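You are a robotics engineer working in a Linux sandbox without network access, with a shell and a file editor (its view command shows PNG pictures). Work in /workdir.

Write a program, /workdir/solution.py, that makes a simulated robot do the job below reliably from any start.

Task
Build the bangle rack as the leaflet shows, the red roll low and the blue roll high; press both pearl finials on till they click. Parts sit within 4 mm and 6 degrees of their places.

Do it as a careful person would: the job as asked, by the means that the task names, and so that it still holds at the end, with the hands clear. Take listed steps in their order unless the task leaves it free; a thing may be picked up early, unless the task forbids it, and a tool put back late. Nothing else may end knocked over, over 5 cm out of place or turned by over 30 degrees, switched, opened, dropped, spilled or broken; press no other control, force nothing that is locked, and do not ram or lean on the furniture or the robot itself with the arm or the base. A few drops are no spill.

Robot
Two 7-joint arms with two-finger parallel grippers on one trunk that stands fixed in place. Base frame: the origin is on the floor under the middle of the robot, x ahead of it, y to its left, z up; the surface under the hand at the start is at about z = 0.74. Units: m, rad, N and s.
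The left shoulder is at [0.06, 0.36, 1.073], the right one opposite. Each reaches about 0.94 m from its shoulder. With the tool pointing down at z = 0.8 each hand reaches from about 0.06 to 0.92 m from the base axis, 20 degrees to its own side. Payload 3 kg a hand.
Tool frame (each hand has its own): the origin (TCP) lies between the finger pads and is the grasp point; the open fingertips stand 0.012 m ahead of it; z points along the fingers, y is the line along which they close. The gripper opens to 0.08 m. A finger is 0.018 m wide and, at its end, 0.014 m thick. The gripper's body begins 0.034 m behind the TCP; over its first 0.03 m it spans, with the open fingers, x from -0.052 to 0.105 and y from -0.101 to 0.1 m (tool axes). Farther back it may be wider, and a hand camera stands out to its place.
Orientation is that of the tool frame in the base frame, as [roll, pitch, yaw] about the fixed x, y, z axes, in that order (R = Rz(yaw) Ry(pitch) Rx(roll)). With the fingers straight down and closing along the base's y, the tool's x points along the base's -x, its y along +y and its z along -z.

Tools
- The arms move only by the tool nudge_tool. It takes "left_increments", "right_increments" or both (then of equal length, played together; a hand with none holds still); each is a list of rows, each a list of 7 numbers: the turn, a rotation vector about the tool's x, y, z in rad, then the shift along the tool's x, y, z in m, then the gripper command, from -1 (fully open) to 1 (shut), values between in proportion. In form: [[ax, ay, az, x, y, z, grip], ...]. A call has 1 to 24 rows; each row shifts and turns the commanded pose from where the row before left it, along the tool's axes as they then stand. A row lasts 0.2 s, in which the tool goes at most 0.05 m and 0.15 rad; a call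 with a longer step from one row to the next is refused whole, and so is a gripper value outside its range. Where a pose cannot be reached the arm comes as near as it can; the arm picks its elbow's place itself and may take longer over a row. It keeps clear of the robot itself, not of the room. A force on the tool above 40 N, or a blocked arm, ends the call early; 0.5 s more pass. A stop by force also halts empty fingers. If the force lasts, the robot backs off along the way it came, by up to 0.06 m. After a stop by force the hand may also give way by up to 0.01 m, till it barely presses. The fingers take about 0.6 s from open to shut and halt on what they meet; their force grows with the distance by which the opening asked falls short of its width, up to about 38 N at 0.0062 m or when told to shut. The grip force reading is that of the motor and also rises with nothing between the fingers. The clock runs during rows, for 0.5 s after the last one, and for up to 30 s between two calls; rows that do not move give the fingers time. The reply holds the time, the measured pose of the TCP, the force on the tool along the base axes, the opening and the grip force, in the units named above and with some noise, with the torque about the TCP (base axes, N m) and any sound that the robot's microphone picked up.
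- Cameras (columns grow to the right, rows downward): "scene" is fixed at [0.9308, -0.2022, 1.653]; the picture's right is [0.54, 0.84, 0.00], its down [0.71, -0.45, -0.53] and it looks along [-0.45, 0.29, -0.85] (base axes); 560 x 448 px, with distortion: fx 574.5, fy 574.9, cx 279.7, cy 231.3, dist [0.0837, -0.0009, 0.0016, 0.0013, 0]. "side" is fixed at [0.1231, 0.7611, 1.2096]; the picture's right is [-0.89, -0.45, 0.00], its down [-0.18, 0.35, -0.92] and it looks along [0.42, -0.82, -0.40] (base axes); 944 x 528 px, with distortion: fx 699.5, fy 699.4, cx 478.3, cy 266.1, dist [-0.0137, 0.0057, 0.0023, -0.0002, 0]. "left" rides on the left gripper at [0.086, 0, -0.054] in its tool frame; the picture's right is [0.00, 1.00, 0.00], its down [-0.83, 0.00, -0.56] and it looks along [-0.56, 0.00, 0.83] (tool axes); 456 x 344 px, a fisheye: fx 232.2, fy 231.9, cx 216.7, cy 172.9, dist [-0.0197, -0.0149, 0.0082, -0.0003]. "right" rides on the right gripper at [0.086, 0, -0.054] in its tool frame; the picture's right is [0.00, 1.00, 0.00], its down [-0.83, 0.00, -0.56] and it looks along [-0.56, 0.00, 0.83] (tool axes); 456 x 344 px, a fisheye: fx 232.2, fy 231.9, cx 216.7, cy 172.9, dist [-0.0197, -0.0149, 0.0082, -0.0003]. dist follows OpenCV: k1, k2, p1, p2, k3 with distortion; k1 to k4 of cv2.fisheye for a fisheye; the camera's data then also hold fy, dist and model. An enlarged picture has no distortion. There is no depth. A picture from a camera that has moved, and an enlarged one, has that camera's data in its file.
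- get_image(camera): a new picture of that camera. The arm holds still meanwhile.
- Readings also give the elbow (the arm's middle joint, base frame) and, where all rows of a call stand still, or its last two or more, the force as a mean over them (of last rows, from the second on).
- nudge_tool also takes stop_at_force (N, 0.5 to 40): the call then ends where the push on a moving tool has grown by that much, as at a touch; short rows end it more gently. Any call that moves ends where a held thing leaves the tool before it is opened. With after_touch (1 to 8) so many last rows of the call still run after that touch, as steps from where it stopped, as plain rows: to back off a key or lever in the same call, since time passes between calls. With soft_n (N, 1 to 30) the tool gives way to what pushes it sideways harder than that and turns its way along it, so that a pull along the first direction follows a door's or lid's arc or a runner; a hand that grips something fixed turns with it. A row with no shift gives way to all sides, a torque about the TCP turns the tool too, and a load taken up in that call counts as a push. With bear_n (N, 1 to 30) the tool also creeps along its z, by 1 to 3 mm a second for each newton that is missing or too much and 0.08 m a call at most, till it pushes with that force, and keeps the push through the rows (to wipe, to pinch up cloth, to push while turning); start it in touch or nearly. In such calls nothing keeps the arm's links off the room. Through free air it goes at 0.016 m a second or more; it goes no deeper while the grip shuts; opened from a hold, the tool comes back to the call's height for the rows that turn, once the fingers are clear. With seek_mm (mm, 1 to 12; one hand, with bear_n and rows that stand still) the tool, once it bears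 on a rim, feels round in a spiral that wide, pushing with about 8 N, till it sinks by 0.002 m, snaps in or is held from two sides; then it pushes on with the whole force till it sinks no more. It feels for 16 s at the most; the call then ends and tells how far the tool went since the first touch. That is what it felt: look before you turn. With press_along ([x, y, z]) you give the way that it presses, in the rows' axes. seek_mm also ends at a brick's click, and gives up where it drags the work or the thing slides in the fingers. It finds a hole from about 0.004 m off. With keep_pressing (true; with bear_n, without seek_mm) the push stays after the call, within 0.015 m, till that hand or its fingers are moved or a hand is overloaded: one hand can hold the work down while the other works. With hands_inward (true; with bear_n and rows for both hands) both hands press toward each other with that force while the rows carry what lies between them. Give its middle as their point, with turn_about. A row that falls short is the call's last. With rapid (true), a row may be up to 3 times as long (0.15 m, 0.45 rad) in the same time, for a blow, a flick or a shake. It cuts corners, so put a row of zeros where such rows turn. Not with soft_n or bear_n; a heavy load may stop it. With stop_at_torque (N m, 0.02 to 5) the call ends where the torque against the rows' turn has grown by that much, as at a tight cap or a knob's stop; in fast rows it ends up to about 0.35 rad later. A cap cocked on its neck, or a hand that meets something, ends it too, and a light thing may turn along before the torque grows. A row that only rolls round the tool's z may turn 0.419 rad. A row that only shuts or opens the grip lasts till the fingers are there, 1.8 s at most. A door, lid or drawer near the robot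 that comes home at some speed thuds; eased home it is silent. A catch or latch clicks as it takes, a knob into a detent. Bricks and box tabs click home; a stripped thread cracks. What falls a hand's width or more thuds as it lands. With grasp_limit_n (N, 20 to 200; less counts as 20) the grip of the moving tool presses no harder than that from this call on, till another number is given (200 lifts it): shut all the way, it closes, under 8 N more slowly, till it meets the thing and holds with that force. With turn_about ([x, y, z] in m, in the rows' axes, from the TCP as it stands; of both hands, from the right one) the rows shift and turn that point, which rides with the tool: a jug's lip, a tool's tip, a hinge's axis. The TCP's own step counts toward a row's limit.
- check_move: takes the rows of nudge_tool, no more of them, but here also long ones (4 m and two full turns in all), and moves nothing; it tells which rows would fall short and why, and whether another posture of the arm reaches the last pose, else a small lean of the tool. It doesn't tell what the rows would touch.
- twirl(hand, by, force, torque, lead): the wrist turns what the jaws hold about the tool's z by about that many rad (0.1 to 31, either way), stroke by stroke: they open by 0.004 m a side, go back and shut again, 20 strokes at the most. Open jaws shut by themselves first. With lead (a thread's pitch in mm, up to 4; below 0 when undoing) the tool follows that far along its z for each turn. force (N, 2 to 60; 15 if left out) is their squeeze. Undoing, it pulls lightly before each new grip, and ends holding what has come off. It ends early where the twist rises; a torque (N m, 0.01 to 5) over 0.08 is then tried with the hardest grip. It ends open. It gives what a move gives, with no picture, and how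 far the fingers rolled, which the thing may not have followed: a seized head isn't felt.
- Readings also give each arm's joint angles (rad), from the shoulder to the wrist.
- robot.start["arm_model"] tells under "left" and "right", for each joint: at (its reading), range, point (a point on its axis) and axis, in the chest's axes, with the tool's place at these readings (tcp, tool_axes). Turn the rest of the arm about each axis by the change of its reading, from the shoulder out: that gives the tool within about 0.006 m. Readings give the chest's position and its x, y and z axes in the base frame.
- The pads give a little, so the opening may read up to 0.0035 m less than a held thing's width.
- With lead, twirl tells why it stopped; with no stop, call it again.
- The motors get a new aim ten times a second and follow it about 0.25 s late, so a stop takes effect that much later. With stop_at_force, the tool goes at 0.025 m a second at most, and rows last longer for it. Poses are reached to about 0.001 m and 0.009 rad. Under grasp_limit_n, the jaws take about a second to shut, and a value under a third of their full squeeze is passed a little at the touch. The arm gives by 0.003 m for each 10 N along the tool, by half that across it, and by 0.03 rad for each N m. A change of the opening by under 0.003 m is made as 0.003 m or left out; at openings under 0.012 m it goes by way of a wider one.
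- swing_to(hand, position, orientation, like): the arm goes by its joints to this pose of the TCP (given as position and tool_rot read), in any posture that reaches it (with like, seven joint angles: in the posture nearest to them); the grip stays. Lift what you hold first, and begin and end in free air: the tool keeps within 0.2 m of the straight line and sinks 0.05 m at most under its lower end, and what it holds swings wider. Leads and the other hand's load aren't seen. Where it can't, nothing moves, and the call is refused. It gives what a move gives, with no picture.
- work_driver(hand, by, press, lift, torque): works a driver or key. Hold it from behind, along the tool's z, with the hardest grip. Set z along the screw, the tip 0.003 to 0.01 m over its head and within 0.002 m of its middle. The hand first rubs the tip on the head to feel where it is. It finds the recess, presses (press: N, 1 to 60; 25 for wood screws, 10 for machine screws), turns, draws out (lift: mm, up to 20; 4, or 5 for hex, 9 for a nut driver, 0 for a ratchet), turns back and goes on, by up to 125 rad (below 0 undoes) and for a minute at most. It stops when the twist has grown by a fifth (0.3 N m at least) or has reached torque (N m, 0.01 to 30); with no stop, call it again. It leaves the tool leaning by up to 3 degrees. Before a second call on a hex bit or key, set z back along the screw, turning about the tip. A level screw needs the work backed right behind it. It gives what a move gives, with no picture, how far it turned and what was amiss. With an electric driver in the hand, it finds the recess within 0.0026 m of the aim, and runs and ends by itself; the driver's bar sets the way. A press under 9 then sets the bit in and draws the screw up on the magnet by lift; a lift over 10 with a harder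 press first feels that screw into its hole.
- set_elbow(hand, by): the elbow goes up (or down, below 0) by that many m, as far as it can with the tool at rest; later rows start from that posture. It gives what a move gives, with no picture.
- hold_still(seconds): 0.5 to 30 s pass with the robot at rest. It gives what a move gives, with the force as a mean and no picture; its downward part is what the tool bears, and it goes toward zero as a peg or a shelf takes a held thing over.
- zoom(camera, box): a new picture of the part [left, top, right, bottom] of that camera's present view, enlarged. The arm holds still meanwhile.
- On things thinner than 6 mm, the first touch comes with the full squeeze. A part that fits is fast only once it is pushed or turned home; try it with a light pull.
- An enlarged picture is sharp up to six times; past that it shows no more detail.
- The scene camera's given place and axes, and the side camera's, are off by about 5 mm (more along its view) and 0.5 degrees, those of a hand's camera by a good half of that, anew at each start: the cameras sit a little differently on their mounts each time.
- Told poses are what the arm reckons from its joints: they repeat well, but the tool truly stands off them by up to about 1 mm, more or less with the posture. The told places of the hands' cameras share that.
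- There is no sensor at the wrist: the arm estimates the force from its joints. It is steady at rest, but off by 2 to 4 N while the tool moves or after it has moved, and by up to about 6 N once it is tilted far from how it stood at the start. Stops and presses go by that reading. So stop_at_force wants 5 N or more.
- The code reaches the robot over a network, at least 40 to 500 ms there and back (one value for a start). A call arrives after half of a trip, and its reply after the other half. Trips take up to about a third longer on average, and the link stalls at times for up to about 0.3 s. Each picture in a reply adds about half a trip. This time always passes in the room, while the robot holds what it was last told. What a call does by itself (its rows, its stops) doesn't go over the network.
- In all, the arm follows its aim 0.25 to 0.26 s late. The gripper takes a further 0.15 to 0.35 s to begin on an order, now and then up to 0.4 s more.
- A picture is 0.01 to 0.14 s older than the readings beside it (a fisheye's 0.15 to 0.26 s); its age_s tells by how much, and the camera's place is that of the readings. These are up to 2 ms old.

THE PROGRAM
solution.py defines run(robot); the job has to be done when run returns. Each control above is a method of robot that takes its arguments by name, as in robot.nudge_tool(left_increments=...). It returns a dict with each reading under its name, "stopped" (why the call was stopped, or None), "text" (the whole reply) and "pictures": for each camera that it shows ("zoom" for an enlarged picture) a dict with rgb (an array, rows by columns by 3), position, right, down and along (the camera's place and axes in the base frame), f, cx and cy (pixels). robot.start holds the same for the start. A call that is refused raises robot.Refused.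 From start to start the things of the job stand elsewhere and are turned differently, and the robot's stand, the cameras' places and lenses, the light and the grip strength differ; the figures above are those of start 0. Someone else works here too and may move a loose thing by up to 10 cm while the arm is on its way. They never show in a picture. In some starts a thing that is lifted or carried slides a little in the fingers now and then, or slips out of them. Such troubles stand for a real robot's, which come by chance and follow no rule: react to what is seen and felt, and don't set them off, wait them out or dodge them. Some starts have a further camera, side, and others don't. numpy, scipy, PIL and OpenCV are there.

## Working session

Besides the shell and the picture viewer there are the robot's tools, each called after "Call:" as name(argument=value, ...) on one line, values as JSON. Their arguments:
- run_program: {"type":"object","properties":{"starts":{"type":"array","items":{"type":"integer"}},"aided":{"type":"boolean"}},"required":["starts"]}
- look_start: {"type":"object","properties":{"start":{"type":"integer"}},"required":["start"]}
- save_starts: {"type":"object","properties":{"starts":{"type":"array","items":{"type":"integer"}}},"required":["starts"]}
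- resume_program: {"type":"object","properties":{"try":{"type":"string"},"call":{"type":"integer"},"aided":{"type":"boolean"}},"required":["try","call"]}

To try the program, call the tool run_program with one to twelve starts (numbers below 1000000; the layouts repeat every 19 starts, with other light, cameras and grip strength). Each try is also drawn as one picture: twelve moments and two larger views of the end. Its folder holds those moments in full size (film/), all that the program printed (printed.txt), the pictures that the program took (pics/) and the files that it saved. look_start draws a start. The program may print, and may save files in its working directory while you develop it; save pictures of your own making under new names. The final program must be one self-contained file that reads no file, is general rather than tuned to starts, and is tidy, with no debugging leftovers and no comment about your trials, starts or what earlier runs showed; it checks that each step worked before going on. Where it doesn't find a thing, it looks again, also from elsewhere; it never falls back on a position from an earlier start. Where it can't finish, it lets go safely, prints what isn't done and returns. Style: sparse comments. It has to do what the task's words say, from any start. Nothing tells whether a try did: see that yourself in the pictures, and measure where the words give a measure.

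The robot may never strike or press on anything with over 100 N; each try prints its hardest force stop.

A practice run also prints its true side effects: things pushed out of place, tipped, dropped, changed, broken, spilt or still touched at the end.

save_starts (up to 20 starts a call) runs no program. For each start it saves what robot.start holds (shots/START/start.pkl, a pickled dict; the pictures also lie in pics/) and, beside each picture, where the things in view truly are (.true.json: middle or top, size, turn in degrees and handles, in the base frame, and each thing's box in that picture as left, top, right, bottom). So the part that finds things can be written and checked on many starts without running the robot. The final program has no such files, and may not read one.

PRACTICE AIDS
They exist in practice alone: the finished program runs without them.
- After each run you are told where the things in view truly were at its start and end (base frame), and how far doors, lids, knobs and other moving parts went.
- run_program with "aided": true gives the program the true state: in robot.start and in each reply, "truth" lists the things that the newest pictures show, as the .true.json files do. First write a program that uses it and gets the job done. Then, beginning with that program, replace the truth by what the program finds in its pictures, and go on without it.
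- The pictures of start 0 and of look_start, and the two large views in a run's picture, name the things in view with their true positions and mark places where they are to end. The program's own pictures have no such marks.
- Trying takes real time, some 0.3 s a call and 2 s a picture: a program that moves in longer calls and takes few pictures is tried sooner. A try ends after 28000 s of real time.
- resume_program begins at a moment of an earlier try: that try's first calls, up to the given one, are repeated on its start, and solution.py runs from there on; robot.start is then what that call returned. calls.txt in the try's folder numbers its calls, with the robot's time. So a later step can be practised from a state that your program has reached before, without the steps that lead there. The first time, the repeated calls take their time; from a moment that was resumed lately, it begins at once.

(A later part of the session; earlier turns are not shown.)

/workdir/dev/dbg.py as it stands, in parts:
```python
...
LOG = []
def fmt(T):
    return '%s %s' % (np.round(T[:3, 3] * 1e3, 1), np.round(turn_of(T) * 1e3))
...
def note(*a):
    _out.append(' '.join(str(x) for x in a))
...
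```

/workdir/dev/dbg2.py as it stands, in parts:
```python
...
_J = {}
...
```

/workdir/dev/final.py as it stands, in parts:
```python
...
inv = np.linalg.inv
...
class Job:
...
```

```bash
cd /workdir/dev; ls; cat mk.sh; wc -l s*.py final.py; cat dbg2.py
```

```text
P.pkl
bak
base.py
cam.py
dbg.py
dbg2.py
drop.py
e1.py
e2.py
e3.py
e4.py
e5.py
e6.py
e7.py
ed.py
extra.py
fb.py
fb2.py
fin.pkl
fin2.pkl
fin3.pkl
final.py
final_029.py
leaf.py
lib.py
m1.py
m2.py
m3.py
mk.sh
o0.txt
o1.txt
o2.txt
o3.txt
only.py
rows9.txt
s1_geom.py
s2_see.py
s2b_find.py
s3_arm.py
s4_parts.py
s5_job.py
sc0.png
sc1.png
sc2.png
sd0.png
sd1.png
sd2.png
sd3.png
sheet.py
sheet2.py
slip.py
solution_017.py
t1.py
t10.py
t11.py
t12.py
t13.py
t14.py
t14b.py
t15.py
t16.py
t17.py
t2.py
t20.py
t21.py
t22.py
t23.py
t24.py
t25.py
t26.py
t27.py
t28.py
t29.py
t3.py
t30.py
t31.py
t32.py
t33.py
t34.py
t35.py
t36.py
t37.py
t38.py
t39.py
t4.py
t40.py
t41.py
t42.py
t43.py
t44.py
t45.py
t46.py
t47.py
t48.py
t5.py
t50.py
t51.py
t52.py
t53.py
t54.py
t55.py
t56.py
t57.py
t58.py
t6.py
t60.py
t61.py
t62.py
t63.py
t64.py
t65.py
t66.py
t67.py
t68.py
t69.py
t7.py
t70.py
t8.py
t9.py
v.png
v2003.png
cd /workdir/dev; cat s1_geom.py s2_see.py s2b_find.py s3_arm.py s4_parts.py s5_job.py > final.py; cat final.py dbg.py dbg2.py $1 > ../solution.py; python3 -m py_compile ../solution.py
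   354 s1_geom.py
   212 s2_see.py
   261 s2b_find.py
   363 s3_arm.py
   327 s4_parts.py
   786 s5_job.py
    10 sheet.py
    12 sheet2.py
    13 slip.py
  2195 solution_017.py
  2303 final.py
  6836 total
import traceback as _tb
_J = {}
def _truth_err(part):
    job = _J['job']; tr = job.rig.robot.truth
    if not tr or part.pose is None or 'P' not in _J: return ''
    key = {End: 'rack end', Rail: 'tie rail', BangleRoll: 'bangle roll', Finial: 'pearl finial'}[type(part)]
    c = apply(part.pose, {End: (0.005, 0, 0.0705), Rail: (0, 0, 0.014)}.get(type(part), (0, 0, 0)))
    ts = [(np.array(t['centre']) - _J['P'], t) for t in tr if t['name'] == key]
    if not ts: return 'est %s no truth' % np.round(c * 1e3, 1)
    p, t = min(ts, key=lambda x: norm(x[0] - c))
    return 'est %s err %s yaw %s tilt %s' % (np.round(c * 1e3, 1), np.round((c - p) * 1e3, 1), t['yaw'], t['tilt'])
def _wrap(cls, name, after):
    f = getattr(cls, name)
    def g(self, *a, **k):
        t0 = _time.process_time()
        r = f(self, *a, **k)
        s = after(self, r, *a)
        dt = _time.process_time() - t0
        if s is not None: note('#%d t%.0f %s %s%s' % (_J['job'].rig.robot.n, _J['job'].rig.state['t'], name, s, ' cpu%.1f' % dt if dt > 1.5 else ''))
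        return r
    setattr(cls, name, g)
def _p(part): return '%s L%d sh %.2f %s' % (part.name, len(LOG) - 1, _J.get('sh', -1), _truth_err(part)) if 'job' in _J else None
def _plan(p): return None if p is None else '%s c%.2f hand %s w%.3f to %s t%.0f' % (p.arm.name, p.cost, np.round(p.arm.coordinates(p.hand) * [1e3, 1e3, 1e3, 1, 1, 1], 1), p.opening, np.round(p.goal[:2, 3] * 1e3), np.degrees(np.arccos(p.goal[2, 2].clip(-1, 1))))
def _hold(job):
    a, part = job.held
    return '%s tool %s F %s w %.4f grip %s' % (_p(part), np.round(a.tool[:3, 3] * 1e3, 1), a.force, a.width, np.round(job.grip[:3, 3] * 1e3, 1))
_wrap(Job, 'spot', lambda s, r, part, *a: '%s %s' % (r, _p(part)))
_wrap(Job, 'study', lambda s, r, part, *a: None if isinstance(part, Finial) else '%s %s off %.1f' % (r, _p(part), part.off(part.goals) * 1e3))
_wrap(Job, 'study_finial', lambda s, r, part: '%s %s hole %s' % (r, _p(part), None if part.pose is None else np.round(np.degrees(part.tilt))))
_take = Job.take
def _take2(self, part, plan):
    note('#%d take %s %s' % (self.rig.robot.n, part.name, _plan(plan))); return _take(self, part, plan)
Job.take = _take2
_wrap(Job, 'clear_ahead', lambda s, r: '')
_wrap(Job, 'check_hold', lambda s, r: _hold(s))
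_wrap(Arm, 'touch', lambda s, r, *a: '%s tool %s F %s' % (r, np.round(s.tool[:3, 3] * 1e3, 1), s.force))
_wrap(Job, 'seen_goal', lambda s, r, goal: 'L%d sh %.2f shift %s' % (len(LOG) - 1, _J.get('sh', -1), np.round((r[:3, 3] - goal[:3, 3]) * 1e3, 1)))
_wrap(Job, 'build', lambda s, r, part: '%s done %s' % (part.name, part.done))
_wrap(Job, 'mount', lambda s, r, part: 'done %s' % part.done)
_wrap(Job, 'in_the_way', lambda s, r, part: str([p.name for p in r]))
_wrap(Arm, 'easy_way', lambda s, r, *a: None if r else 'False held %s' % bool(_J['job'].held))
_wrap(Job, 'recover', lambda s, r: '')
_wrap(Job, 'inspect', lambda s, r: str([p.done for p in s.parts]))
_wrap(Job, 'confirm', lambda s, r, arm, part: _p(part))
_wrap(Job, 'press_on', lambda s, r, *a: '')
_wrap(Job, 'bring', lambda s, r, *a: fmt(r))
_wrap(Arm, 'push', lambda s, r, T, f: '%s tool %s F %s' % (r, np.round(s.tool[:3, 3] * 1e3, 1), s.force) if f > 10 else None)
_wrap(Arm, 'calibrate', lambda s, r: '%s sh %.2f board %s' % (s.name, _J.get('sh', -1), fmt(pose(-_J.get('P', np.zeros(3))) @ s.eye.board)))
_wrap(Arm, 'seek', lambda s, r, *a: 'tool %s' % np.round(s.tool[:3, 3] * 1e3, 1))
_fh = find_hole
def find_hole(sg, b):
    r = _fh(sg, b); p, miss = meeting(sg)
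    note('      hole n%d tilt %.0f dark %.3f h %.1f miss %.1f' % (len(sg), np.degrees(np.arccos(-r[0][2])), r[1], (p[2] - surface_at(p)) * 1e3, miss * 1e3)); return r
_init = Job.__init__
def _init2(self, robot):
    _init(self, robot); _J['job'] = self
    for t in robot.truth or []:
        if t['name'] == 'rack plinth': _J['P'] = np.array(t['centre']) - [0, 0, 0.011]
Job.__init__ = _init2
_pic2 = Rig.picture
def _pic3(self, eye, box=None):
    v = _pic2(self, eye, box)
    job = _J['job']
    LOG[-1].update(parts=[(p.name, None if p.pose is None else p.pose.copy()) for p in job.parts], P=_J.get('P'), fixed=(job.obstacles(*job.parts).frames, job.obstacles(*job.parts).halves), leaflet=(job.leaflet.frames, job.leaflet.halves), done=[p.done for p in job.parts], held=job.held and job.parts.index(job.held[1]), grip=getattr(job, 'grip', None))
    note_elbow(self)
    return v
Rig.picture = _pic3
def note_elbow(rig):
    for a in rig.arms:
        e = a.read('elbow')
        if abs(e[1]) > 0.53: note('ELBOW', a.name, e, a.read('joint angles'))
_print = print
_said = []
def print(*a):
    note('>>', *a)
    if len(a) > 1 and isinstance(a[1], Exception) and not isinstance(a[1], Trouble): note(''.join(_tb.format_exception(a[1])))
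    _said.append(' '.join(str(x) for x in a))
_run = run
def run(robot):
    np.set_printoptions(suppress=True, linewidth=200)
    try: _run(Spy(robot))
    except Exception: note(_tb.format_exc()); _print(_tb.format_exc()[-500:])
    finally:
        import resource; note('maxrss', resource.getrusage(0).ru_maxrss // 1000, 'cpu', round(_time.process_time()))
        save_notes(); save_log()
        _print(' | '.join(s[:70] for s in _said if not s.startswith('done'))[-400:])
_wrap(Job, 'sweep', lambda s, r, part: '%s %s' % (r, _p(part)))
_fi = Fit.__init__
def _fi2(self, *a, **k):
    _fi(self, *a, **k); _J['sh'] = self.share
Fit.__init__ = _fi2
```

```bash
cd /workdir/dev; diff final_029.py final.py; cat dbg.py
```

```text
336c336
<     (10, 70, s * 154.5, s * 166.5, 0, 18), (10, 70, s * 133.5, s * 145.5, 0, 18),
---
>     (5, 75, s * 154.5, s * 166.5, 0, 18), (5, 75, s * 133.5, s * 145.5, 0, 18),
339c339,340
<     *[(x - 3.5, x + 3.5, s * (y - 3.5), s * (y + 3.5), 0, 13) for x, y in ((-74, 85), (74, 85), (-55, 104), (55, 104))],
---
>     *[(x - 3.5, x + 3.5, s * (y - 3.5), s * (y + 3.5), 0, 14)
>       for x, y in ((-74.5, 85), (74.5, 85), (-55, 104.5), (55, 104.5))],
579c580
<         if surface_at(p) >= z or z == HOLDER_TOP and abs(p[0] - 0.04) < 0.03 and abs(abs(p[1]) - 0.15) < 0.015:
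---
>         if surface_at(p) >= z or z == HOLDER_TOP and abs(p[0] - 0.04) < 0.035 and abs(abs(p[1]) - 0.15) < 0.015:
943c944
<         self.parked = False
---
>         self.parked = self.calibrated = False
1163c1164
<                     raise Trouble('the plinth is not where the scene camera saw it')
---
>                     raise Trouble('the plinth is not where it was seen')
1177a1179
>         self.calibrated = True
1752a1755,1758
>         """With the scene camera and, unless that shows it plainly, with the hands from high over the table."""
>         eyes = [self.rig.scene] + [arm.eye for arm in self.arms]
>         for eye in eyes:
>             eye.board = placed(0, 0, BOARD_HEIGHT)
1754d1759
<             arm.eye.board = placed(0, 0, BOARD_HEIGHT)
1756,1760c1761,1766
<         scene = self.rig.scene
<         scene.board = placed(0, 0, BOARD_HEIGHT)
<         view = self.rig.picture(scene)
<         xs, ys, yaws = np.arange(0.3, 0.8, 0.004), np.arange(-0.3, 0.3, 0.004), np.radians(range(-40, 41, 4))
<         score, T = match_board(view, xs, ys, yaws)
---
>         grid = np.arange(0.3, 0.8, 0.004), np.arange(-0.3, 0.3, 0.004), np.radians(range(-40, 41, 4))
>         score, T = match_board(self.rig.picture(self.rig.scene), *grid)
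>         for arm, x in product(self.arms, (0.47, 0.58)):
>             if score < 0.8:
>                 self.use(arm).swing_over(hand_pose((x, 0.07 * arm.side, 0.33)))
>                 score, T = max((score, T), match_board(arm.look(), *grid), key=lambda match: match[0])
1763c1769
<         for eye in [scene] + [arm.eye for arm in self.arms]:
---
>         for eye in eyes:
1765a1772,1782
>     def follow_board(self):
>         """The work board lies loose; if it has been shoved, its frame goes along."""
>         if not all(arm.calibrated for arm in self.arms):
>             return
>         view = self.overview((0.04, 0.07 * min(self.arms, key=lambda arm: arm.parked).side))
>         things, sigma = [(BOARD, np.eye(4)), (PLINTH, np.eye(4))], [0.01, 0.01, 1e-6, 1e-6, 1e-6, 0.04]
>         fit = view and fit_group([view], things, np.eye(4), sigma, 10 * MM, self.obstacles())
>         if fit and fit.share > 0.6 and norm(fit.x * [1, 1, 0, 0, 0, 0.1]) > 2 * MM:
>             for arm in self.arms:
>                 arm.eye.board = arm.eye.board @ fit.motion
> 
2127a2145
>         self.follow_board()
2141a2160
>         self.follow_board()
2235a2255
>         self.follow_board()
2247a2268
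>                     self.follow_board()


import pickle as _pickle, time as _time
LOG = []
def fmt(T):
    return '%s %s' % (np.round(T[:3, 3] * 1e3, 1), np.round(turn_of(T) * 1e3))
class Spy:
    def __init__(self, robot):
        self._r = robot; self.start = robot.start; self.Refused = robot.Refused; self.n = 0; self.truth = robot.start.get('truth')
    def __getattr__(self, name):
        def f(**k):
            self.n += 1
            if self.n > 1500: raise RuntimeError('too many calls')
            r = getattr(self._r, name)(**k)
            if r.get('truth'): self.truth = r['truth']
            if name not in ('zoom', 'get_image', 'check_move'):
                known = ('t:', 'left_', 'right_', 'chest', 'stops so far', 'left joints allow', 'right joints allow')
                extra = [l for l in r['text'].split('\n') if not l.startswith(known)]
                if extra and not (len(extra) == 1 and 'as much as was asked' in extra[0]): note('   #%d' % self.n, name, [e.replace("the force on the tool changed by as much as was asked; the commanded pose now lies on the row's line, as far along as the tool got", 'TOUCH') for e in extra])
            return r
        return f
_picture = Rig.picture
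def _logged(self, eye, box=None):
    v = _picture(self, eye, box)
    LOG.append(dict(n=getattr(self.robot, 'n', 0), cam=eye.name, picture=v.picture, told=v.told, board=eye.board.copy(), mount=eye.mount.copy(), hands=(v.hands.frames, v.hands.halves),
                    arms={a.name: (a.tool, a.width, a.camera_in_tool, a.eye.board.copy(), a.eye.mount.copy()) for a in self.arms}, truth=getattr(self.robot, 'truth', None)))
    return v
Rig.picture = _logged
def save_log():
    _pickle.dump(LOG, open('log.pkl', 'wb'))
_out = []
def note(*a):
    _out.append(' '.join(str(x) for x in a))
def save_notes():
    open('notes.txt', 'w').write('\n'.join(_out) + '\n')
```

```bash
cd /workdir/dev; cat s5_job.py | sed -n 1,420p
```

```text
# ---------------------------------------------------------------- planning

def way_out(hands, slant):
    """Poses on the hand's way to and from these: back along the fingers and, from slant on, straight up."""
    steps = [(0, back) for back in np.arange(0.012, slant + APPROACH, 0.018)]
    steps += [(up, slant + APPROACH) for up in (0, 0.04, 0.1)]
    steps += [(up, slant) for up in (0.003, *np.arange(0.02, HIGH, 0.04))]
    return [raised(hands, up) @ pose((0, 0, -back)) for up, back in steps]


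def room_costs(hands, openings, obstacles, slant=0.0):
    """A cost for how tight it is for the open hand to get to each pose and away; inf where it can't."""
    costs, openings = np.full(len(hands), np.inf), np.broadcast_to(openings, len(hands))
    for opening in set(openings):
        body, i = gripper(opening), np.flatnonzero(openings == opening)
        i = i[body.clearance(hands[i], obstacles, 2 * MM) > -0.6 * MM]
        gap = body.clearance(way_out(hands[i], slant), obstacles, 5 * MM).min(0)
        costs[i] = np.where(gap > 0.3 * MM, 3 * np.clip(1 - gap / (4 * MM), 0, 1) ** 1.5, np.inf)
    return costs


def tight_grasps(middle, obstacles, opening=0.024):
    """Grasps on a finial in a narrow place: for each yaw the roomiest of a grid, bettered by a random search."""
    random, span = np.random.default_rng(1), np.array([PI / 24, 0.35, 0.8, 6.5 * MM, 2 * MM])
    grid = span * list(product([0], [0], np.linspace(-1, 1, 25), np.linspace(-1, 1, 5), [-0.7]))
    grasps = []
    for yaw in YAWS:
        tries = grid
        for spread in (0.6, 0.25, 0.1, 0):
            hands = np.array([hand_pose(middle, yaw + t[0], t[1:3]) @ pose((t[3], 0, t[4] - 7.5 * MM)) for t in tries])
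            ways = [hands @ pose((0, 0, -back)) for back in (0, 0.02, SLANT)]
            gaps = gripper(opening).clearance(ways, obstacles, 3 * MM).min(0)
            costs = 0.5 + np.abs(tries) @ [0, 3, 1, 150, 0] - 100 * tries[:, 4]
            k = np.argmin(costs - 1500 * gaps)
            steps = spread * span * random.uniform(-1, 1, (50, 5)) * (random.random((50, 5)) < 0.6)
            tries = np.vstack([tries[k], np.clip(tries[k] + steps, -span, span)])
        grasps.append((costs[k], hands[k], opening))
    return grasps


def way_round(a, b):
    """Places to pass with a finial, so that it would not fall into the rack."""
    front = [np.array([-0.125, y]) for y in (0.14 * np.sign(a[1]), 0.14 * np.sign(b[1]))]
    beside = [np.array([b[0], 0.15 * np.sign(b[1])])] if b[2] > 0.1 else []
    for vias in (beside, front[1:] + beside, front + beside):
        corners = np.array([a[:2], *vias, beside[0] if beside else b[:2]])
        line = np.concatenate([np.linspace(p, q, 20) for p, q in zip(corners, corners[1:])])
        if not (np.abs(line) < (0.075, 0.105)).all(1).any():
            return vias
    return beside


class Plan:
    def __init__(self, cost, arm, hand, opening, goal):
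        self.cost, self.arm, self.hand, self.opening, self.goal = cost, arm, hand, opening, goal


def strain(arm, hand):
    """A cost for how awkward a pose is for the arm; inf where it is out of reach or too near the other arm."""
    q = arm.posture(hand)
    above = None if q is None else arm.posture(raised(hand, max(0.06, HIGH - hand[2, 3])))
    if above is None:
        return np.inf
    other = next(other for other in arm.rig.arms if other is not arm)
    spine = np.concatenate([arm.chain.spine(q), arm.chain.spine(above)])
    apart = norm(spine[:, None] - other.spine_at_rest, axis=2).min()
    if apart < 0.245 or apply(inv(arm.eye.board), spine)[:, 1].min() < WALL_Y + 0.08:
        return np.inf
    return (0.6 * max(0, arm.twist(hand) - 1.7) + 2 * max(0, 1.0 - q[3]) + max(0, 0.4 - q[5])
            + 6 * max(0, 0.33 - apart) + 2 * max(0, -hand[1, 3] * arm.side))


def repeats(hands, earlier, within):
    """How many of the earlier poses each of these is like."""
    return sum((np.abs(hands - T)[:, :3].max(1) < [0.3, 0.3, 0.3, within]).all(1) for T in earlier)


def open_grasps(part, grasps, obstacles, slant=0.0):
    """Those of the (cost, hand's pose, opening) grasps that have room."""
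    if not grasps:
        return []
    costs, hands, openings = columns(grasps)
    costs, widths = costs + room_costs(hands, openings, obstacles, slant), part.width_in(hands)
    for width in set(widths):
        i = np.flatnonzero((widths == width) & np.isfinite(costs))
        costs[i] += np.where(gripper(width).clearance(hands[i], obstacles, 2 * MM) > -0.6 * MM, 0, np.inf)
    costs += 1.5 * repeats(hands, part.failed_grasps, 0.008)
    return [grasp for grasp in zip(costs, hands, openings) if np.isfinite(grasp[0])]


def best_plan(arms, part, grasps, goals, obstacles, held=False):
    """The best way to move the part with one of the grasps to one of the (cost, pose) goals, or None."""
    if not (grasps and goals):
        return None
    costs, hands, openings = columns(grasps)
    extras, goals = columns(goals)
    moves = goals @ inv(part.pose)
    releases = part.width_in(hands) + part.play
    body = gripper(releases.min())
    tilts, lows = [np.transpose([measure(move @ hands) for move in moves]) for measure in (tilt_of, body.lowest)]
    turns = np.arccos(np.clip((np.trace(moves, axis1=1, axis2=2) - 2) / 2, -1, 1))
    totals = costs[:, None] + extras + 0.5 * tilts + 0.15 * turns + norm(goals[:, :3, 3] - part.middle, axis=1)
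    i, j = np.nonzero((tilts < part.most_tilt) & (lows > TABLE - 0.6 * MM))
    order = np.argsort(totals[i, j])[:6000]
    best, bound, strains = None, np.inf, {}

    def known_strain(arm, T):
        key = arm.name, tuple(np.round(T[:3] * [8, 8, 8, 100]).ravel())
        if key not in strains:
            strains[key] = strain(arm, T)
        return strains[key]

    for first in range(0, len(order), 150):
        a, b = i[order[first:first + 150]], j[order[first:first + 150]]
        if totals[a[0], b[0]] >= bound:
            break
        puts = moves[b] @ hands[a]
        for total, put, g, k in zip(totals[a, b] + room_costs(puts, releases[a], obstacles), puts, a, b):
            for arm in arms:
                cost = total
                for hand in [put] if held else [hands[g], put]:
                    cost += known_strain(arm, hand) if cost < bound else 0
                if cost < bound:
                    best, bound = Plan(cost, arm, hands[g], openings[g], goals[k]), cost - 0.05
    return best


def pushing_poses(middle, way):
    """(cost, pose) for the shut fingertips just behind a finial, to push it that way."""
    ahead, aside, up = placed(0, 0, 0, way)[:3, :3].T
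    leans = 0, 0.2, -0.2, 0.33, -0.33, 0.44, -0.44, 0.6, -0.6
    for quarter, skew, lean in product(range(4), (0, 0.26, -0.26), leans):
        hand = hand_pose(middle, way + quarter * PI / 2 + skew, (0, lean))
        to_middle = middle - apply(hand, list(product((-9, 9), (-14, 14), (0, 12))) * np.array(MM))
        behind = ahead * ((to_middle @ ahead).min() - PEARL_R - 2 * MM) + up * ((to_middle @ up).max() - 5.5 * MM)
        in_line = aside * (aside @ (middle - apply(hand, (0, 0, TIP))))
        for shift in (0, 6 * MM, -6 * MM):
            cost = 3 * abs(skew) + abs(lean) + 150 * abs(shift) + 0.5 * (quarter % 2)
            yield cost, pose(behind + in_line + shift * aside) @ hand


def best_sweep(arms, part, obstacles):
    """The best way to push a finial along its floor to where the open hand fits round it, or None."""
    options = []
    for way, length in product(YAWS, (0.03, 0.05, 0.08, 0.11)):
        steps = np.linspace(0, length, 19)[:, None] * placed(0, 0, 0, way)[:3, 0]
        track = part.middle + steps
        if obstacles.distance(track[2:] + [0, 0, 2 * MM]).min() < 7.5 * MM or np.ptp(surface_at(track)) > 0:
            continue
        later_grasps = [hand_pose(track[-1] + [0, 0, 7 * MM], yaw) for yaw in YAWS]
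        room = np.mean(gripper(0.034).clearance(later_grasps, obstacles, 2 * MM) > MM)
        if room == 0:
            continue
        costs, hands = columns(pushing_poses(part.middle, way))
        for step in steps[::3]:
            fits = gripper(0).clearance(pose(step) @ hands, obstacles, 2 * MM) > 0.3 * MM
            costs, hands = costs[fits], hands[fits]
        goals = pose(steps[-1]) @ hands
        costs += 10 * length - 3 * room + 2 * repeats(hands, part.sweeps, 0.015)
        costs += room_costs(hands, 0, obstacles, SLANT) + room_costs(goals, 0, obstacles, SLANT)
        options += zip(costs, hands, goals)
    plans = [Plan(cost + strain(arm, hand), arm, hand, 0, goal)
             for cost, hand, goal in sorted(options, key=lambda option: option[0])[:30] for arm in arms]
    return min([plan for plan in plans if plan.cost < np.inf], key=lambda plan: plan.cost, default=None)


# ---------------------------------------------------------------- the job

class Job:
    def __init__(self, robot):
        self.rig = Rig(robot)
        self.arms = self.rig.arms
        self.ends = [End('left end', 1), End('right end', -1)]
        self.rail = Rail('tie rail')
        self.rolls = [BangleRoll('red'), BangleRoll('blue')]
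        self.finials = [Finial(), Finial()]
        self.parts = self.ends + [self.rail] + self.rolls + self.finials
        self.leaflet = LEAFLET.at(placed(0.17, 0, TABLE))
        self.held, self.grip = None, None
        self.overviews, self.false_spots = [], []
        self.keep_clear = Boxes()
        self.doubts = []

    def others(self, *without):
        return sum((part.boxes for part in self.parts if part not in without), Boxes())

    def obstacles(self, *without):
        return self.others(*without) + self.leaflet + FIXTURES + PLINTH.boxes + BOARD.boxes + ROOM

    # moving

    def use(self, arm):
        for other in self.arms:
            if other is not arm:
                other.park()
        return arm

    def free_way(self, arm, start, targets, body, obstacles, margin):
        poses = arm.path(start, targets, 0.012, 0.1)
        return body.clearance(poses, obstacles, margin * 1.01).min() >= margin

    def travel(self, arm, T):
        """The empty hand goes to a pose that is open from above."""
        self.use(arm)
        way = arm.coordinates(T) - arm.coordinates(arm.goal)
        short = norm(way[:2]) < 0.22 and abs(way[3]) < 1.2 and arm.easy_way([T])
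        if short and self.free_way(arm, arm.goal, [T], gripper(arm.width), self.obstacles(), 0.012):
            arm.go(T)
        else:
            arm.swing_over(T)

    def carry(self, arm, part, T, vias):
        """The held part goes to a pose, no higher than it needs to with room for a slide in the fingers."""
        load = part.shape.boxes.at(inv(arm.tool) @ part.pose)
        body, obstacles = gripper(arm.width) + load, self.obstacles(part)
        at, poses = arm.goal, []
        for xy, lowest in [(xy, at[2, 3]) for xy in vias] + [(T[:2, 3], max(at[2, 3], T[2, 3]))]:
            to = pose((*(xy - T[:2, 3]), 0)) @ T
            lowest = max(lowest, at[2, 3])
            for z in np.arange(lowest, lowest + 0.3, 0.01):
                a, b = raised(at, z - at[2, 3]), raised(to, z - to[2, 3])
                if all(self.free_way(arm, raised(a, -sag), [raised(b, -sag)], boxes, obstacles, 4 * MM)
                       for boxes, sag in ((load, SAG), (body, 0))) and \
                        body.clearance([raised(b, up) for up in (0.03, 0.06, 0.1, 0.14)], obstacles).min() > 4 * MM:
                    break
            poses += [a, b]
            at = b
        if arm.easy_way(poses + [T]):
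            arm.go(*poses, T, step=0.025, turn=0.12)
        else:
            arm.swing_over(T, HIGH + 0.5 * norm(load.corners(), axis=2).max())

    # looking

    def find_board(self):
        """With the scene camera and, unless that shows it plainly, with the hands from high over the table."""
        eyes = [self.rig.scene] + [arm.eye for arm in self.arms]
        for eye in eyes:
            eye.board = placed(0, 0, BOARD_HEIGHT)
        for arm in self.arms:
            arm.park()
        grid = np.arange(0.3, 0.8, 0.004), np.arange(-0.3, 0.3, 0.004), np.radians(range(-40, 41, 4))
        score, T = match_board(self.rig.picture(self.rig.scene), *grid)
        for arm, x in product(self.arms, (0.47, 0.58)):
            if score < 0.8:
                self.use(arm).swing_over(hand_pose((x, 0.07 * arm.side, 0.33)))
                score, T = max((score, T), match_board(arm.look(), *grid), key=lambda match: match[0])
        if score < 0.5:
            raise Trouble('the work board is not in sight')
        for eye in eyes:
            eye.board = eye.board @ T

    def follow_board(self):
        """The work board lies loose; if it has been shoved, its frame goes along."""
        if not all(arm.calibrated for arm in self.arms):
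            return
        view = self.overview((0.04, 0.07 * min(self.arms, key=lambda arm: arm.parked).side))
        things, sigma = [(BOARD, np.eye(4)), (PLINTH, np.eye(4))], [0.01, 0.01, 1e-6, 1e-6, 1e-6, 0.04]
        fit = view and fit_group([view], things, np.eye(4), sigma, 10 * MM, self.obstacles())
        if fit and fit.share > 0.6 and norm(fit.x * [1, 1, 0, 0, 0, 0.1]) > 2 * MM:
            for arm in self.arms:
                arm.eye.board = arm.eye.board @ fit.motion

    def go_to_look(self, arm, T):
        try:
            if self.use(arm).width < 0.075:
                arm.rise()
                arm.jaws(0.08)
            self.travel(arm, T)
        except OutOfReach:
            return False
        return True

    def overview(self, p, points=None):
        """A picture from high over a place, by the arm on that side; a wide one unless points are given."""
        ways = (1.45, -0.3), (1.3, -0.3), (1.3, -1.0), (1.15, -0.5), (1.0, -0.5), (1.45, -2.0)
        for arm, (elevation, yaw) in product(sorted(self.arms, key=lambda arm: -arm.side * p[1]), ways):
            T = arm.viewpoint(np.array([p[0], p[1], 0]), yaw * arm.side, elevation, 0.33)
            T = raised(T, max(0, HIGH - T[2, 3]))
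            if gripper(0.08).clearance(T, self.obstacles()) > 0.015 and strain(arm, T) < 1 and self.go_to_look(arm, T):
                return arm.look(points)
        return None

    def calibrate(self, arm):
        self.use(arm).calibrate()
        views = [self.overview((x, y * arm.side)) for x, y in ((0.04, 0.07), (-0.03, 0.3))]
        self.overviews += [view for view in views if view]

    def survey(self):
        views = self.overviews
        for end in self.ends:
            end.pose = end.homes[0]
        for part in self.parts[:3]:
            self.spot(part, views)
        score, T = find_leaflet(views, self.others())
        if score > 0.08:
            self.leaflet = LEAFLET.at(T)
        for part in self.parts:
            if part.pose is None and not self.spot(part, views):
                self.search(part)

    def make_out(self, part, views, guesses, least):
        clutter = self.others(part) + FIXTURES
        alike = self.leaflet + clutter if isinstance(part, End) else self.leaflet
        return part.make_out(views, guesses, self.obstacles(part), clutter, alike, least)

    def spot(self, part, views):
        """A first pose for a part from wide pictures."""
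        part.pose = None
        if not isinstance(part, Finial):
            return self.make_out(part, views, part.goals[:1] + part.homes, 0.35 if part in self.rolls else 0.5)
        pegs = [T[:3, 3] for T in self.free_pegs() if norm(T[:2, 3] - part.last[:2]) < 0.04]
        for p in pegs + likely_spots(views, self.obstacles(part))[:4]:
            if all(norm(p - q) > 0.008 for q in self.false_spots):
                part.pose = pose(p)
                if self.study(part):
                    return True
                self.false_spots.append(p)
        part.pose = None
        return False

    def search(self, part):
        """Looks for a part from round its last place, then from over all the table."""
        part.lose()
        self.false_spots, views = [], []
        near = [part.last[:2] + step for step in ((0, 0), (0.05, -0.11), (0.05, 0.11))]
        far = [(x, y) for x, side in ((0.1, 0.0), (-0.12, 0.12), (0.1, 0.22), (-0.05, 0.38), (0.15, 0.42))
               for y in {side, -side}]
        for view in filter(None, map(self.overview, near + sorted(far, key=lambda p: norm(p - near[0])))):
            views.append(view)
            if isinstance(part, Finial):
                found = self.spot(part, [view])
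            else:
                found = len(views) > 1 and self.spot(part, views[-3:]) and self.study(part, [view])
            if found:
                return
            part.pose = None
        raise Trouble('the %s is not to be found' % part.name)

    def viewpoints(self, part, rays):
        """(arm, pose, ray) for clear looks at the part from a new side, the best first."""
        obstacles, blockers, body = self.obstacles(), self.obstacles(part), gripper(0.08)
        points, middle, options = part.points[::max(1, len(part.points) // 40)], part.middle, []
        elevations = part.view_elevations[min(len(rays), len(part.view_elevations) - 1)]
        for arm, yaw, (rank, elevation) in product(self.arms, YAWS, enumerate(elevations)):
            T = arm.viewpoint(middle, yaw, elevation, part.view_distance)
            eye = arm.camera_at(T)[:3, 3]
            ray = unit(middle - eye)
            apart = min([norm(ray - other) for other in rays], default=2)
            hidden = blockers.hide(points + (eye - points) * 0.015, eye).mean()
            if apart > 0.3 and hidden < 0.4:
                cost = (3 * hidden + 0.5 * rank + part.view_cost(ray) + 2 * max(0, 0.85 - apart) + 0.5 * arm.parked
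                        + 0.1 * arm.twist(T) + 0.5 * norm(T[:3, 3] - arm.goal[:3, 3]) + 4 * max(0, -arm.side * T[1, 3]))
                options += [(cost + 0.3 * abs(aside), arm, yaw, elevation, aside, ray) for aside in (0, 0.6, -0.6)]
        for _, arm, yaw, elevation, aside, ray in sorted(options, key=lambda o: o[0]):
            T = arm.viewpoint(middle, yaw, elevation, part.view_distance, aside)
            column = [raised(T, up) for up in np.arange(0, max(0.01, HIGH - T[2, 3]), 0.04)]
            if body.clearance(column, obstacles).min() > 0.015 and max(strain(arm, T), strain(arm, column[-1])) < 0.7:
                yield arm, T, ray

    def close_look(self, part, rays):
        for arm, T, ray in islice(self.viewpoints(part, rays), 0, 24, 8):
            if self.go_to_look(arm, T):
                rays.append(ray)
                return arm.look(part.middle + (part.points - part.middle) * 1.1, 44)
        return None

    def study(self, part, earlier=()):
        """Close looks from several sides, till two agree; tells whether the part is there."""
        if isinstance(part, Finial):
            return self.study_finial(part)
        views, rays = list(earlier), []
        while len(rays) < 4:
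            view, before = self.close_look(part, rays), part.pose
            if view is None:
                break
            views.append(view)
            if not self.make_out(part, views[-2:], [before], 0.5):
                return False
            if len(rays) > 1 and part.off([before]) < 8 * MM:
                break
        return bool(rays)

    def study_finial(self, part):
        """Finds its middle and the way its hole faces; a standing one is low and, from above, plain and round."""
        sightings, rays, blockers = [], [], self.obstacles(part)
        part.hunch = np.zeros(3)
        while len(rays) < 5:
            view = self.close_look(part, rays)
            if view is None:
                break
            middle = find_ball(view, part.middle, 16 * MM if len(sightings) < 2 else 7 * MM, blockers)
            if middle is None:
                if len(rays) > 2 * len(sightings):
                    return False
                continue
            sightings.append((view, middle))
            p, miss = meeting(sightings)
            if miss > 3 * MM:
                return False
            part.lay(p)
            if len(sightings) < 2:
                continue
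            hole, plainness = find_hole(sightings, blockers)
            low = p[2] - surface_at(p) < 8.7 * MM
            part.hunch = hole * (plainness > (0.12 if low else 0.04))
            if plainness > 0.33:
                part.lay(p, hole)
            stands = low and plainness < 0.12 and any(unit(view.place - p)[2] > 0.95 for view, _ in sightings)
            if stands or plainness > 1 or len(sightings) > 3 and not 0.25 < plainness < 0.6:
                break
        taken = [other.pose for other in self.finials if other is not part and other.pose is not None]
        if len(sightings) < 2 or part.off(taken) < 12 * MM:
            return False
        return part.middle[2] - surface_at(part.middle) > 4 * MM and blockers.distance(part.middle[None])[0] < 14 * MM

    def locate(self, part):
        if part.pose is None or not self.study(part):
```

```bash
cd /workdir/dev; cat s5_job.py | sed -n 420,790p
```

```text
        if part.pose is None or not self.study(part):
            self.search(part)

    # handling

    def confirm(self, arm, part):
        """A last look before the grasp; passed over where it has failed once at a place that closer looks upheld."""
        before, middle = part.pose, part.middle
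        view = arm.look(middle + (part.points - middle) * 1.1, 60)
        if part.follow(view, self.obstacles(part), 4 * MM) and part.off([before]) < 5 * MM:
            return
        part.pose = before
        if norm(part.missed_at - middle) > 4 * MM:
            part.missed_at = middle
            raise Trouble('the %s is not seen where it lay' % part.name)

    def take(self, part, plan):
        straight, slanted = [room_costs(plan.hand[None], plan.opening, self.obstacles(part), s)[0] for s in (0, SLANT)]
        slant = SLANT if isinstance(part, Finial) and slanted < straight else 0
        arm, grip, back = plan.arm, inv(part.pose) @ plan.hand, pose((0, 0, -APPROACH - slant))
        part.failed_grasps.append(plan.hand)
        self.travel(arm, raised(plan.hand @ back, 0.015))
        arm.jaws(plan.opening)
        self.confirm(arm, part)
        hand = part.pose @ grip
        arm.go(hand @ back)
        if arm.touch(hand, 7) and norm(arm.tool[:3, 3] - hand[:3, 3]) > 2.5 * MM:
            arm.go(hand @ back)
            raise Trouble('the fingers met something on the way to the %s' % part.name)
        if not (-4.5 * MM < arm.jaws(part.pinch) - part.width_in(hand) < 1.5 * MM and part.held_by(arm)):
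            arm.jaws(plan.opening)
            arm.go(hand @ back)
            raise Trouble('the fingers did not close on the %s' % part.name)
        part.failed_grasps.pop()
        self.held, self.grip = (arm, part), inv(arm.tool) @ part.pose
        self.grip[1, 3] -= (inv(arm.tool) @ hand)[1, 3]
        arm.go(arm.goal @ pose((0, 0, -slant)) if slant else raised(arm.goal, 0.03), step=0.015)
        self.check_hold()

    def check_hold(self):
        """Looks at the held part and brings its pose up to date."""
        arm, part = self.held
        part.pose = arm.tool @ self.grip
        if part.held_by(arm):
            near = part.points[norm(part.points - arm.camera_at(arm.tool)[:3, 3], axis=1) < 0.125]
            view = arm.look(near if len(near) else part.points, 90)
            part.pose = arm.tool @ self.grip
            if part.in_hand(view, arm.tool, self.obstacles(part)):
                self.grip = inv(arm.tool) @ part.pose
        if not part.held_by(arm):
            raise Trouble('the %s slipped out of the fingers' % part.name)

    def bring(self, choices, height):
        """Carries the held part over the best (cost, pose) goal of the first choice that has one; gives that pose."""
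        arm, part = self.held
        part.pose = arm.tool @ self.grip
        for goals in choices:
            plan = best_plan([arm], part, [(0.0, arm.tool, 0.0)], goals, self.obstacles(part), True)
            if plan:
                vias = way_round(part.middle, plan.goal[:3, 3]) if isinstance(part, Finial) else []
                self.carry(arm, part, raised(plan.goal @ inv(self.grip), height), vias)
                return plan.goal
        raise Trouble('the %s cannot be put down as it is held' % part.name)

    def let_go(self):
        arm, part = self.held
        part.pose = arm.tool @ self.grip
        self.held = None
        arm.jaws(part.width_in(arm.tool) + part.play)
        arm.go(arm.goal @ pose((0, 0, -APPROACH)), step=0.015)

    def set_down(self):
        """At a resting place, or just over one if the fingers stand out too far, or else on the table as it is held."""
        arm, part = self.held
        places = self.resting_places(part)
        lowest = min(gripper(0.08).lowest(arm.tool), part.shape.boxes.lowest(part.pose))
        as_held = pose((*-part.middle[:2], MM - lowest)) @ part.pose
        choices = [[(cost, raised(T, up)) for cost, T in places] for up in (0, 3 * MM, 6 * MM)]
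        on_table = [(0, placed(x, y, TABLE, yaw) @ as_held) for x, y in TABLE_SPOTS for yaw in YAWS]
        choices.append(self.free(part, on_table))
        goal = self.bring(choices, {Finial: 0.01, End: TAB + SAG}.get(type(part), 0.005 + SAG))
        part.rests.append(goal)
        if isinstance(part, Plate) and goal[2, 2] > 0.999:
            self.lower_in(goal)
        else:
            self.check_hold()
            arm.touch(raised(goal @ inv(self.grip), -0.002), 5)
        self.let_go()

    def seen_goal(self, goal):
        """The goal as this hand's camera finds it from the parts that make it."""
        arm, part = self.held
        ends = [end for end in self.ends if end.done and not isinstance(part, End)]
        if isinstance(part, Finial):
            ends = [end for end in ends if end.side * goal[1, 3] > 0]
        things = [(END, end.goals[0]) for end in ends] or [(PLINTH, np.eye(4))]
        points = np.concatenate([apply(T, shape.points) for shape, T in things])
        near = points[norm(points - goal[:3, 3], axis=1) < (0.04 if isinstance(part, Finial) else 0.1)]
        view = arm.look(near, 90)
        sigma = [0.0015, 0.0015, 0.0006, 0.003, 0.003, 0.005]
        fit = fit_group([view], things, pose(goal[:3, 3]), sigma, 2 * MM, self.others(*ends))
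        return fit.motion @ goal if fit.share > 0.5 else goal

    def put_in(self, headroom):
        part = self.held[1]
        self.lower_in(self.bring([[(0, T) for T in part.goals]], part.entry + headroom))

    def lower_in(self, goal):
        """Lowers the held part into a slot or onto a peg, by feel if it keeps landing on the rim."""
        arm, part = self.held
        for by_feel in (False, False, True, True):
            self.check_hold()
            seen = self.seen_goal(goal)
            hand = seen @ inv(self.grip)
            arm.go(raised(hand, max(arm.goal[2, 3] - hand[2, 3], part.entry + 0.005)), raised(hand, part.entry + 0.005))
            self.rig.settle()
            arm.touch(raised(hand, -0.005), 8)
            if by_feel and isinstance(part, (End, Finial)) and arm.tool[2, 3] > hand[2, 3] + 4 * MM:
                arm.seek(10, 3 * MM)
            self.check_hold()
            if part.middle[2] - apply(seen, part.shape.points)[:, 2].mean() < part.sunk or self.clicked():
                return
            arm.go(raised(arm.tool, 0.012))
        raise Trouble('the %s does not go into its place' % part.name)

    def recover(self):
        """After a trouble: leaves nothing in the fingers and gets the hands up."""
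        for arm in self.arms:
            if arm.astray():
                arm.lose_aim()
        if self.held:
            arm, part = self.held
            part.pose = arm.tool @ self.grip
            if part.held_by(arm):
                try:
                    arm.go(raised(arm.goal, 0.02))
                    self.check_hold()
                    self.set_down()
                except Trouble:
                    if self.held and part.held_by(arm):
                        arm.touch(raised(arm.tool, TABLE - arm.tool[2, 3]), 6)
            if self.held:
                self.held = None
                arm.jaws(arm.width + 0.02)
                part.lose()
        for arm in self.arms:
            arm.rise()

    def free(self, part, places):
        """Those of the (cost, pose) places that no loose part is near; one that was tried before costs more."""
        built = [other for other in self.parts if other.done]
        poses = np.array([T for _, T in places])
        gaps = part.shape.boxes.clearance(poses, self.others(part, *built) + self.keep_clear, 0.07)
        gaps[part.shape.boxes.clearance(poses, self.others(part) + self.leaflet) < -MM] = 0
        costs = np.array([cost for cost, _ in places]) + 20 * (0.07 - gaps)
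        for rest in part.rests:
            same_tilt = np.abs(poses[:, 2, 2] - rest[2, 2]) < 0.01
            costs += 2 * same_tilt * (norm(poses[:, :3, 3] - rest[:3, 3], axis=1) < 0.05)
        return [(cost, T) for cost, T, gap in zip(costs, poses, gaps) if gap > 0.015]

    def resting_places(self, part):
        return self.free(part, part.resting_places(all(end.done for end in self.ends)))

    def plan(self, part, goals, obstacles):
        grasps = open_grasps(part, part.grasps(), obstacles)
        plan = best_plan(self.arms, part, grasps, goals, obstacles)
        if isinstance(part, Finial) and (plan is None or plan.cost > 2.5 and part.tilt < 0.3):
            grasps += open_grasps(part, tight_grasps(part.middle, obstacles), obstacles, SLANT)
            plan = best_plan(self.arms, part, grasps, goals, obstacles)
        return plan

    def plan_aside(self, part, built=(), gone=()):
        """The plan to move the part to a free place, now or once some parts are built in or taken away."""
        obstacles = sum((other.shape.boxes.at(other.goals[0]) for other in built), self.obstacles(part, *built, *gone))
        return self.plan(part, self.resting_places(part), obstacles)

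    def in_the_way(self, part):
        """What has to go for the part to be taken: a loose part, or the last ones of a rack that shuts it in."""
        loose = [other for other in self.parts if other is not part and other.pose is not None and not other.done]
        upper = [other for other in self.parts[4:1:-1] if other is not part and other.done]
        ends = [end for end in self.ends if end is not part and end.done and end.side in self.bare_sides()]
        choices = [[other] for other in loose] + [upper[:count + 1] for count in range(len(upper))]
        choices += [upper + [end] for end in ends] + [upper + ends] * (len(ends) > 1)
        return next((gone for gone in choices if self.plan_aside(part, gone=gone) and self.plan_aside(gone[0])), [])

    def make_room(self, part):
        self.keep_clear = Boxes.of((-70, 70, -70, 70, -300, 300)).at(pose(part.middle))
        for other in self.in_the_way(part):
            self.locate(other)
            self.set_aside(other, False)
            self.locate(other)
        self.keep_clear = Boxes()
        self.locate(part)

    def sweep(self, part):
        """Pushes a finial out of a narrow place with the shut fingertips; tells whether there is a way to."""
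        plan = best_sweep(self.arms, part, self.obstacles(part)) if len(part.sweeps) < 5 else None
        if plan is None:
            return False
        arm, back = plan.arm, pose((0, 0, -APPROACH - SLANT))
        part.sweeps.append(plan.hand)
        self.travel(arm, raised(plan.hand @ back, 0.015))
        arm.jaws(0)
        arm.go(plan.hand @ back)
        if not arm.touch(plan.hand, 7) or norm(arm.tool[:3, 3] - plan.hand[:3, 3]) < 2.5 * MM:
            arm.touch(plan.goal, 7)
            part.pose = pose((*(arm.tool - plan.hand)[:2, 3], 0)) @ part.pose
        arm.go(arm.goal @ back)
        self.follow_board()
        return True

    def set_aside(self, part, make_room=True):
        plan = self.plan_aside(part)
        if isinstance(part, Finial) and (plan is None or part.eludes()) and self.sweep(part):
            return
        if plan is None and make_room:
            self.make_room(part)
            plan = self.plan_aside(part)
        if plan is None:
            raise Trouble('there is no room to take the %s' % part.name)
        part.done = False
        self.take(part, plan)
        self.set_down()
        self.follow_board()

    def bare_sides(self):
        return [s for s in (1, -1) if not any(f.done and f.middle[1] * s > 0 for f in self.finials)]

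    def free_pegs(self):
        return [placed(PEG[0], s * SLOT_Y, SEAT + END_TOP + PEARL_FLAT, yaw) for s in self.bare_sides() for yaw in YAWS]

    def plan_build(self, part):
        return self.plan(part, [(0, T) for T in part.goals], self.obstacles(part))

    def clear_ahead(self):
        """Moves loose parts out of places where the growing rack would shut them in."""
        for part in self.rolls + self.finials:
            steps = [other for other in self.parts[:min(self.parts.index(part), 5)] if not other.done]
            if part.done or not steps:
                continue
            if part.pose is None:
                self.locate(part)

            def cost_after(count):
                plan = self.plan_aside(part, steps[:count])
                return plan.cost if plan else np.inf

            now = cost_after(0)
            if now + 1 < cost_after(len(steps)) and all(now < cost_after(n) + 0.5 for n in range(1, len(steps))):
                self.locate(part)
                self.set_aside(part)
                self.locate(part)

    def build(self, part):
        for _ in range(5):
            if part is not self.next_part():
                return
            self.locate(part)
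            if self.sits(part):
                return
            plan = self.plan_build(part)
            if plan is None:
                self.set_aside(part)
                continue
            self.take(part, plan)
            self.put_in(SAG)
            self.let_go()
        raise Trouble('the %s does not get into its place' % part.name)

    def sits(self, part):
        part.done = part.off(part.goals) < part.slack
        return part.done

    def mount(self, part):
        """Turns a finial till it stands free on its flat, sets it on a peg and presses it till it clicks."""
        part.goals, forces = self.free_pegs(), [34, 25]
        for _ in range(9):
            if part is not self.next_part():
                return
            self.locate(part)
            self.rig.sounds.clear()
            stands = part.tilt < 0.3 and self.obstacles(part).distance(part.middle[None] + [0, 0, 0.004])[0] > 10 * MM
            plan = self.plan_build(part) if stands else None
            if plan:
                self.take(part, plan)
                self.put_in(0.014)
                if not self.clicked():
                    plan.arm.jaws(0)
                    plan.arm.push(raised(plan.arm.goal, -0.012), 24)
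                self.let_go()
            elif part.tilt > 0.3 or part.off(part.goals) > part.slack:
                self.set_aside(part)
            elif forces:
                self.press_on(part, forces.pop())
            else:
                self.doubts.append('a finial is pressed on its peg, but no click was heard')
                break
            if self.clicked():
                break
        else:
            raise Trouble('a finial does not get onto its peg')
        part.pose, part.done = min(part.goals, key=lambda T: part.off([T])), True
        self.rig.sounds.clear()

    def press_on(self, part, force):
        peg = min(part.goals, key=lambda T: part.off([T]))[:3, 3]
        tops = [hand_pose(peg + [0, 0, PEARL_R + TIP], yaw) for yaw in YAWS[::3]]
        arm, top = min(product(self.arms, tops), key=lambda option: strain(*option) + option[0].parked)
        self.travel(arm, raised(top, 0.02))
        arm.jaws(0)
        arm.push(raised(top, -0.014), force)
        arm.go(raised(top, 0.02))

    def clicked(self):
        return any(word in sound for sound in self.rig.sounds for word in ('snap', 'click'))

    def inspect(self):
        """Looks the rack over, more closely where in doubt, and marks the parts that have left their places."""
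        self.follow_board()
        view = self.overview((0.03, 0), np.concatenate([part.points for part in self.parts]) * [1.15, 1.15, 1])
        for part in self.parts[2:]:
            before = part.pose
            if not (view and part.follow(view, self.obstacles(part), 3 * MM) and self.sits(part)):
                part.pose = before
                part.done = self.study(part) and self.sits(part)

    def attempt(self, step, tries):
        for count in range(1, tries + 1):
            try:
                if count > 1:
                    self.recover()
                    self.follow_board()
                return step()
            except MISHAPS as trouble:
                print('trouble:', trouble)
        raise Trouble('gave up after %d tries' % tries)

    def next_part(self):
        return next((part for part in self.parts if not part.done), None)

    def complete(self):
        for part in islice(iter(self.next_part, None), 20):
            if isinstance(part, Finial):
                self.attempt(lambda: self.mount(part), 6)
            else:
                self.attempt(self.clear_ahead, 4)
                self.attempt(lambda: self.build(part), 6)

    def run(self):
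        self.attempt(self.find_board, 2)
        for arm in self.arms:
            self.attempt(lambda: self.calibrate(arm), 3)
        self.attempt(self.survey, 3)
        self.complete()
        self.attempt(self.inspect, 2)
        self.complete()


def run(robot):
    job = Job(robot)
    for step in [job.run, job.recover] + [arm.park for arm in job.arms]:
        try:
            step()
        except MISHAPS as trouble:
            print('stopped:', trouble)
    missing = [part.name for part in job.parts if not part.done] + job.doubts
    print('not done: ' + ', '.join(missing) if missing else 'the rack is built')
```

```bash
cd /workdir/dev; cat >> dbg2.py <<'EOF'
_fb = Job.follow_board
def _fb2(self):
    before = [a.eye.board.copy() for a in self.arms]
    n = len(LOG)
    _fb(self)
    if len(LOG) > n:
        note('#%d follow_board L%d sh %.2f moved %s' % (self.rig.robot.n, len(LOG) - 1, _J.get('sh', -1), fmt(inv(before[0]) @ self.arms[0].eye.board)))
Job.follow_board = _fb2
_mb = match_board
def match_board(*a):
    r = _mb(*a); note('   match_board %.2f %s' % (r[0], fmt(r[1]))); return r
EOF
sh mk.sh; awk 'length>120' final.py; echo ok
```

```text
ok
```

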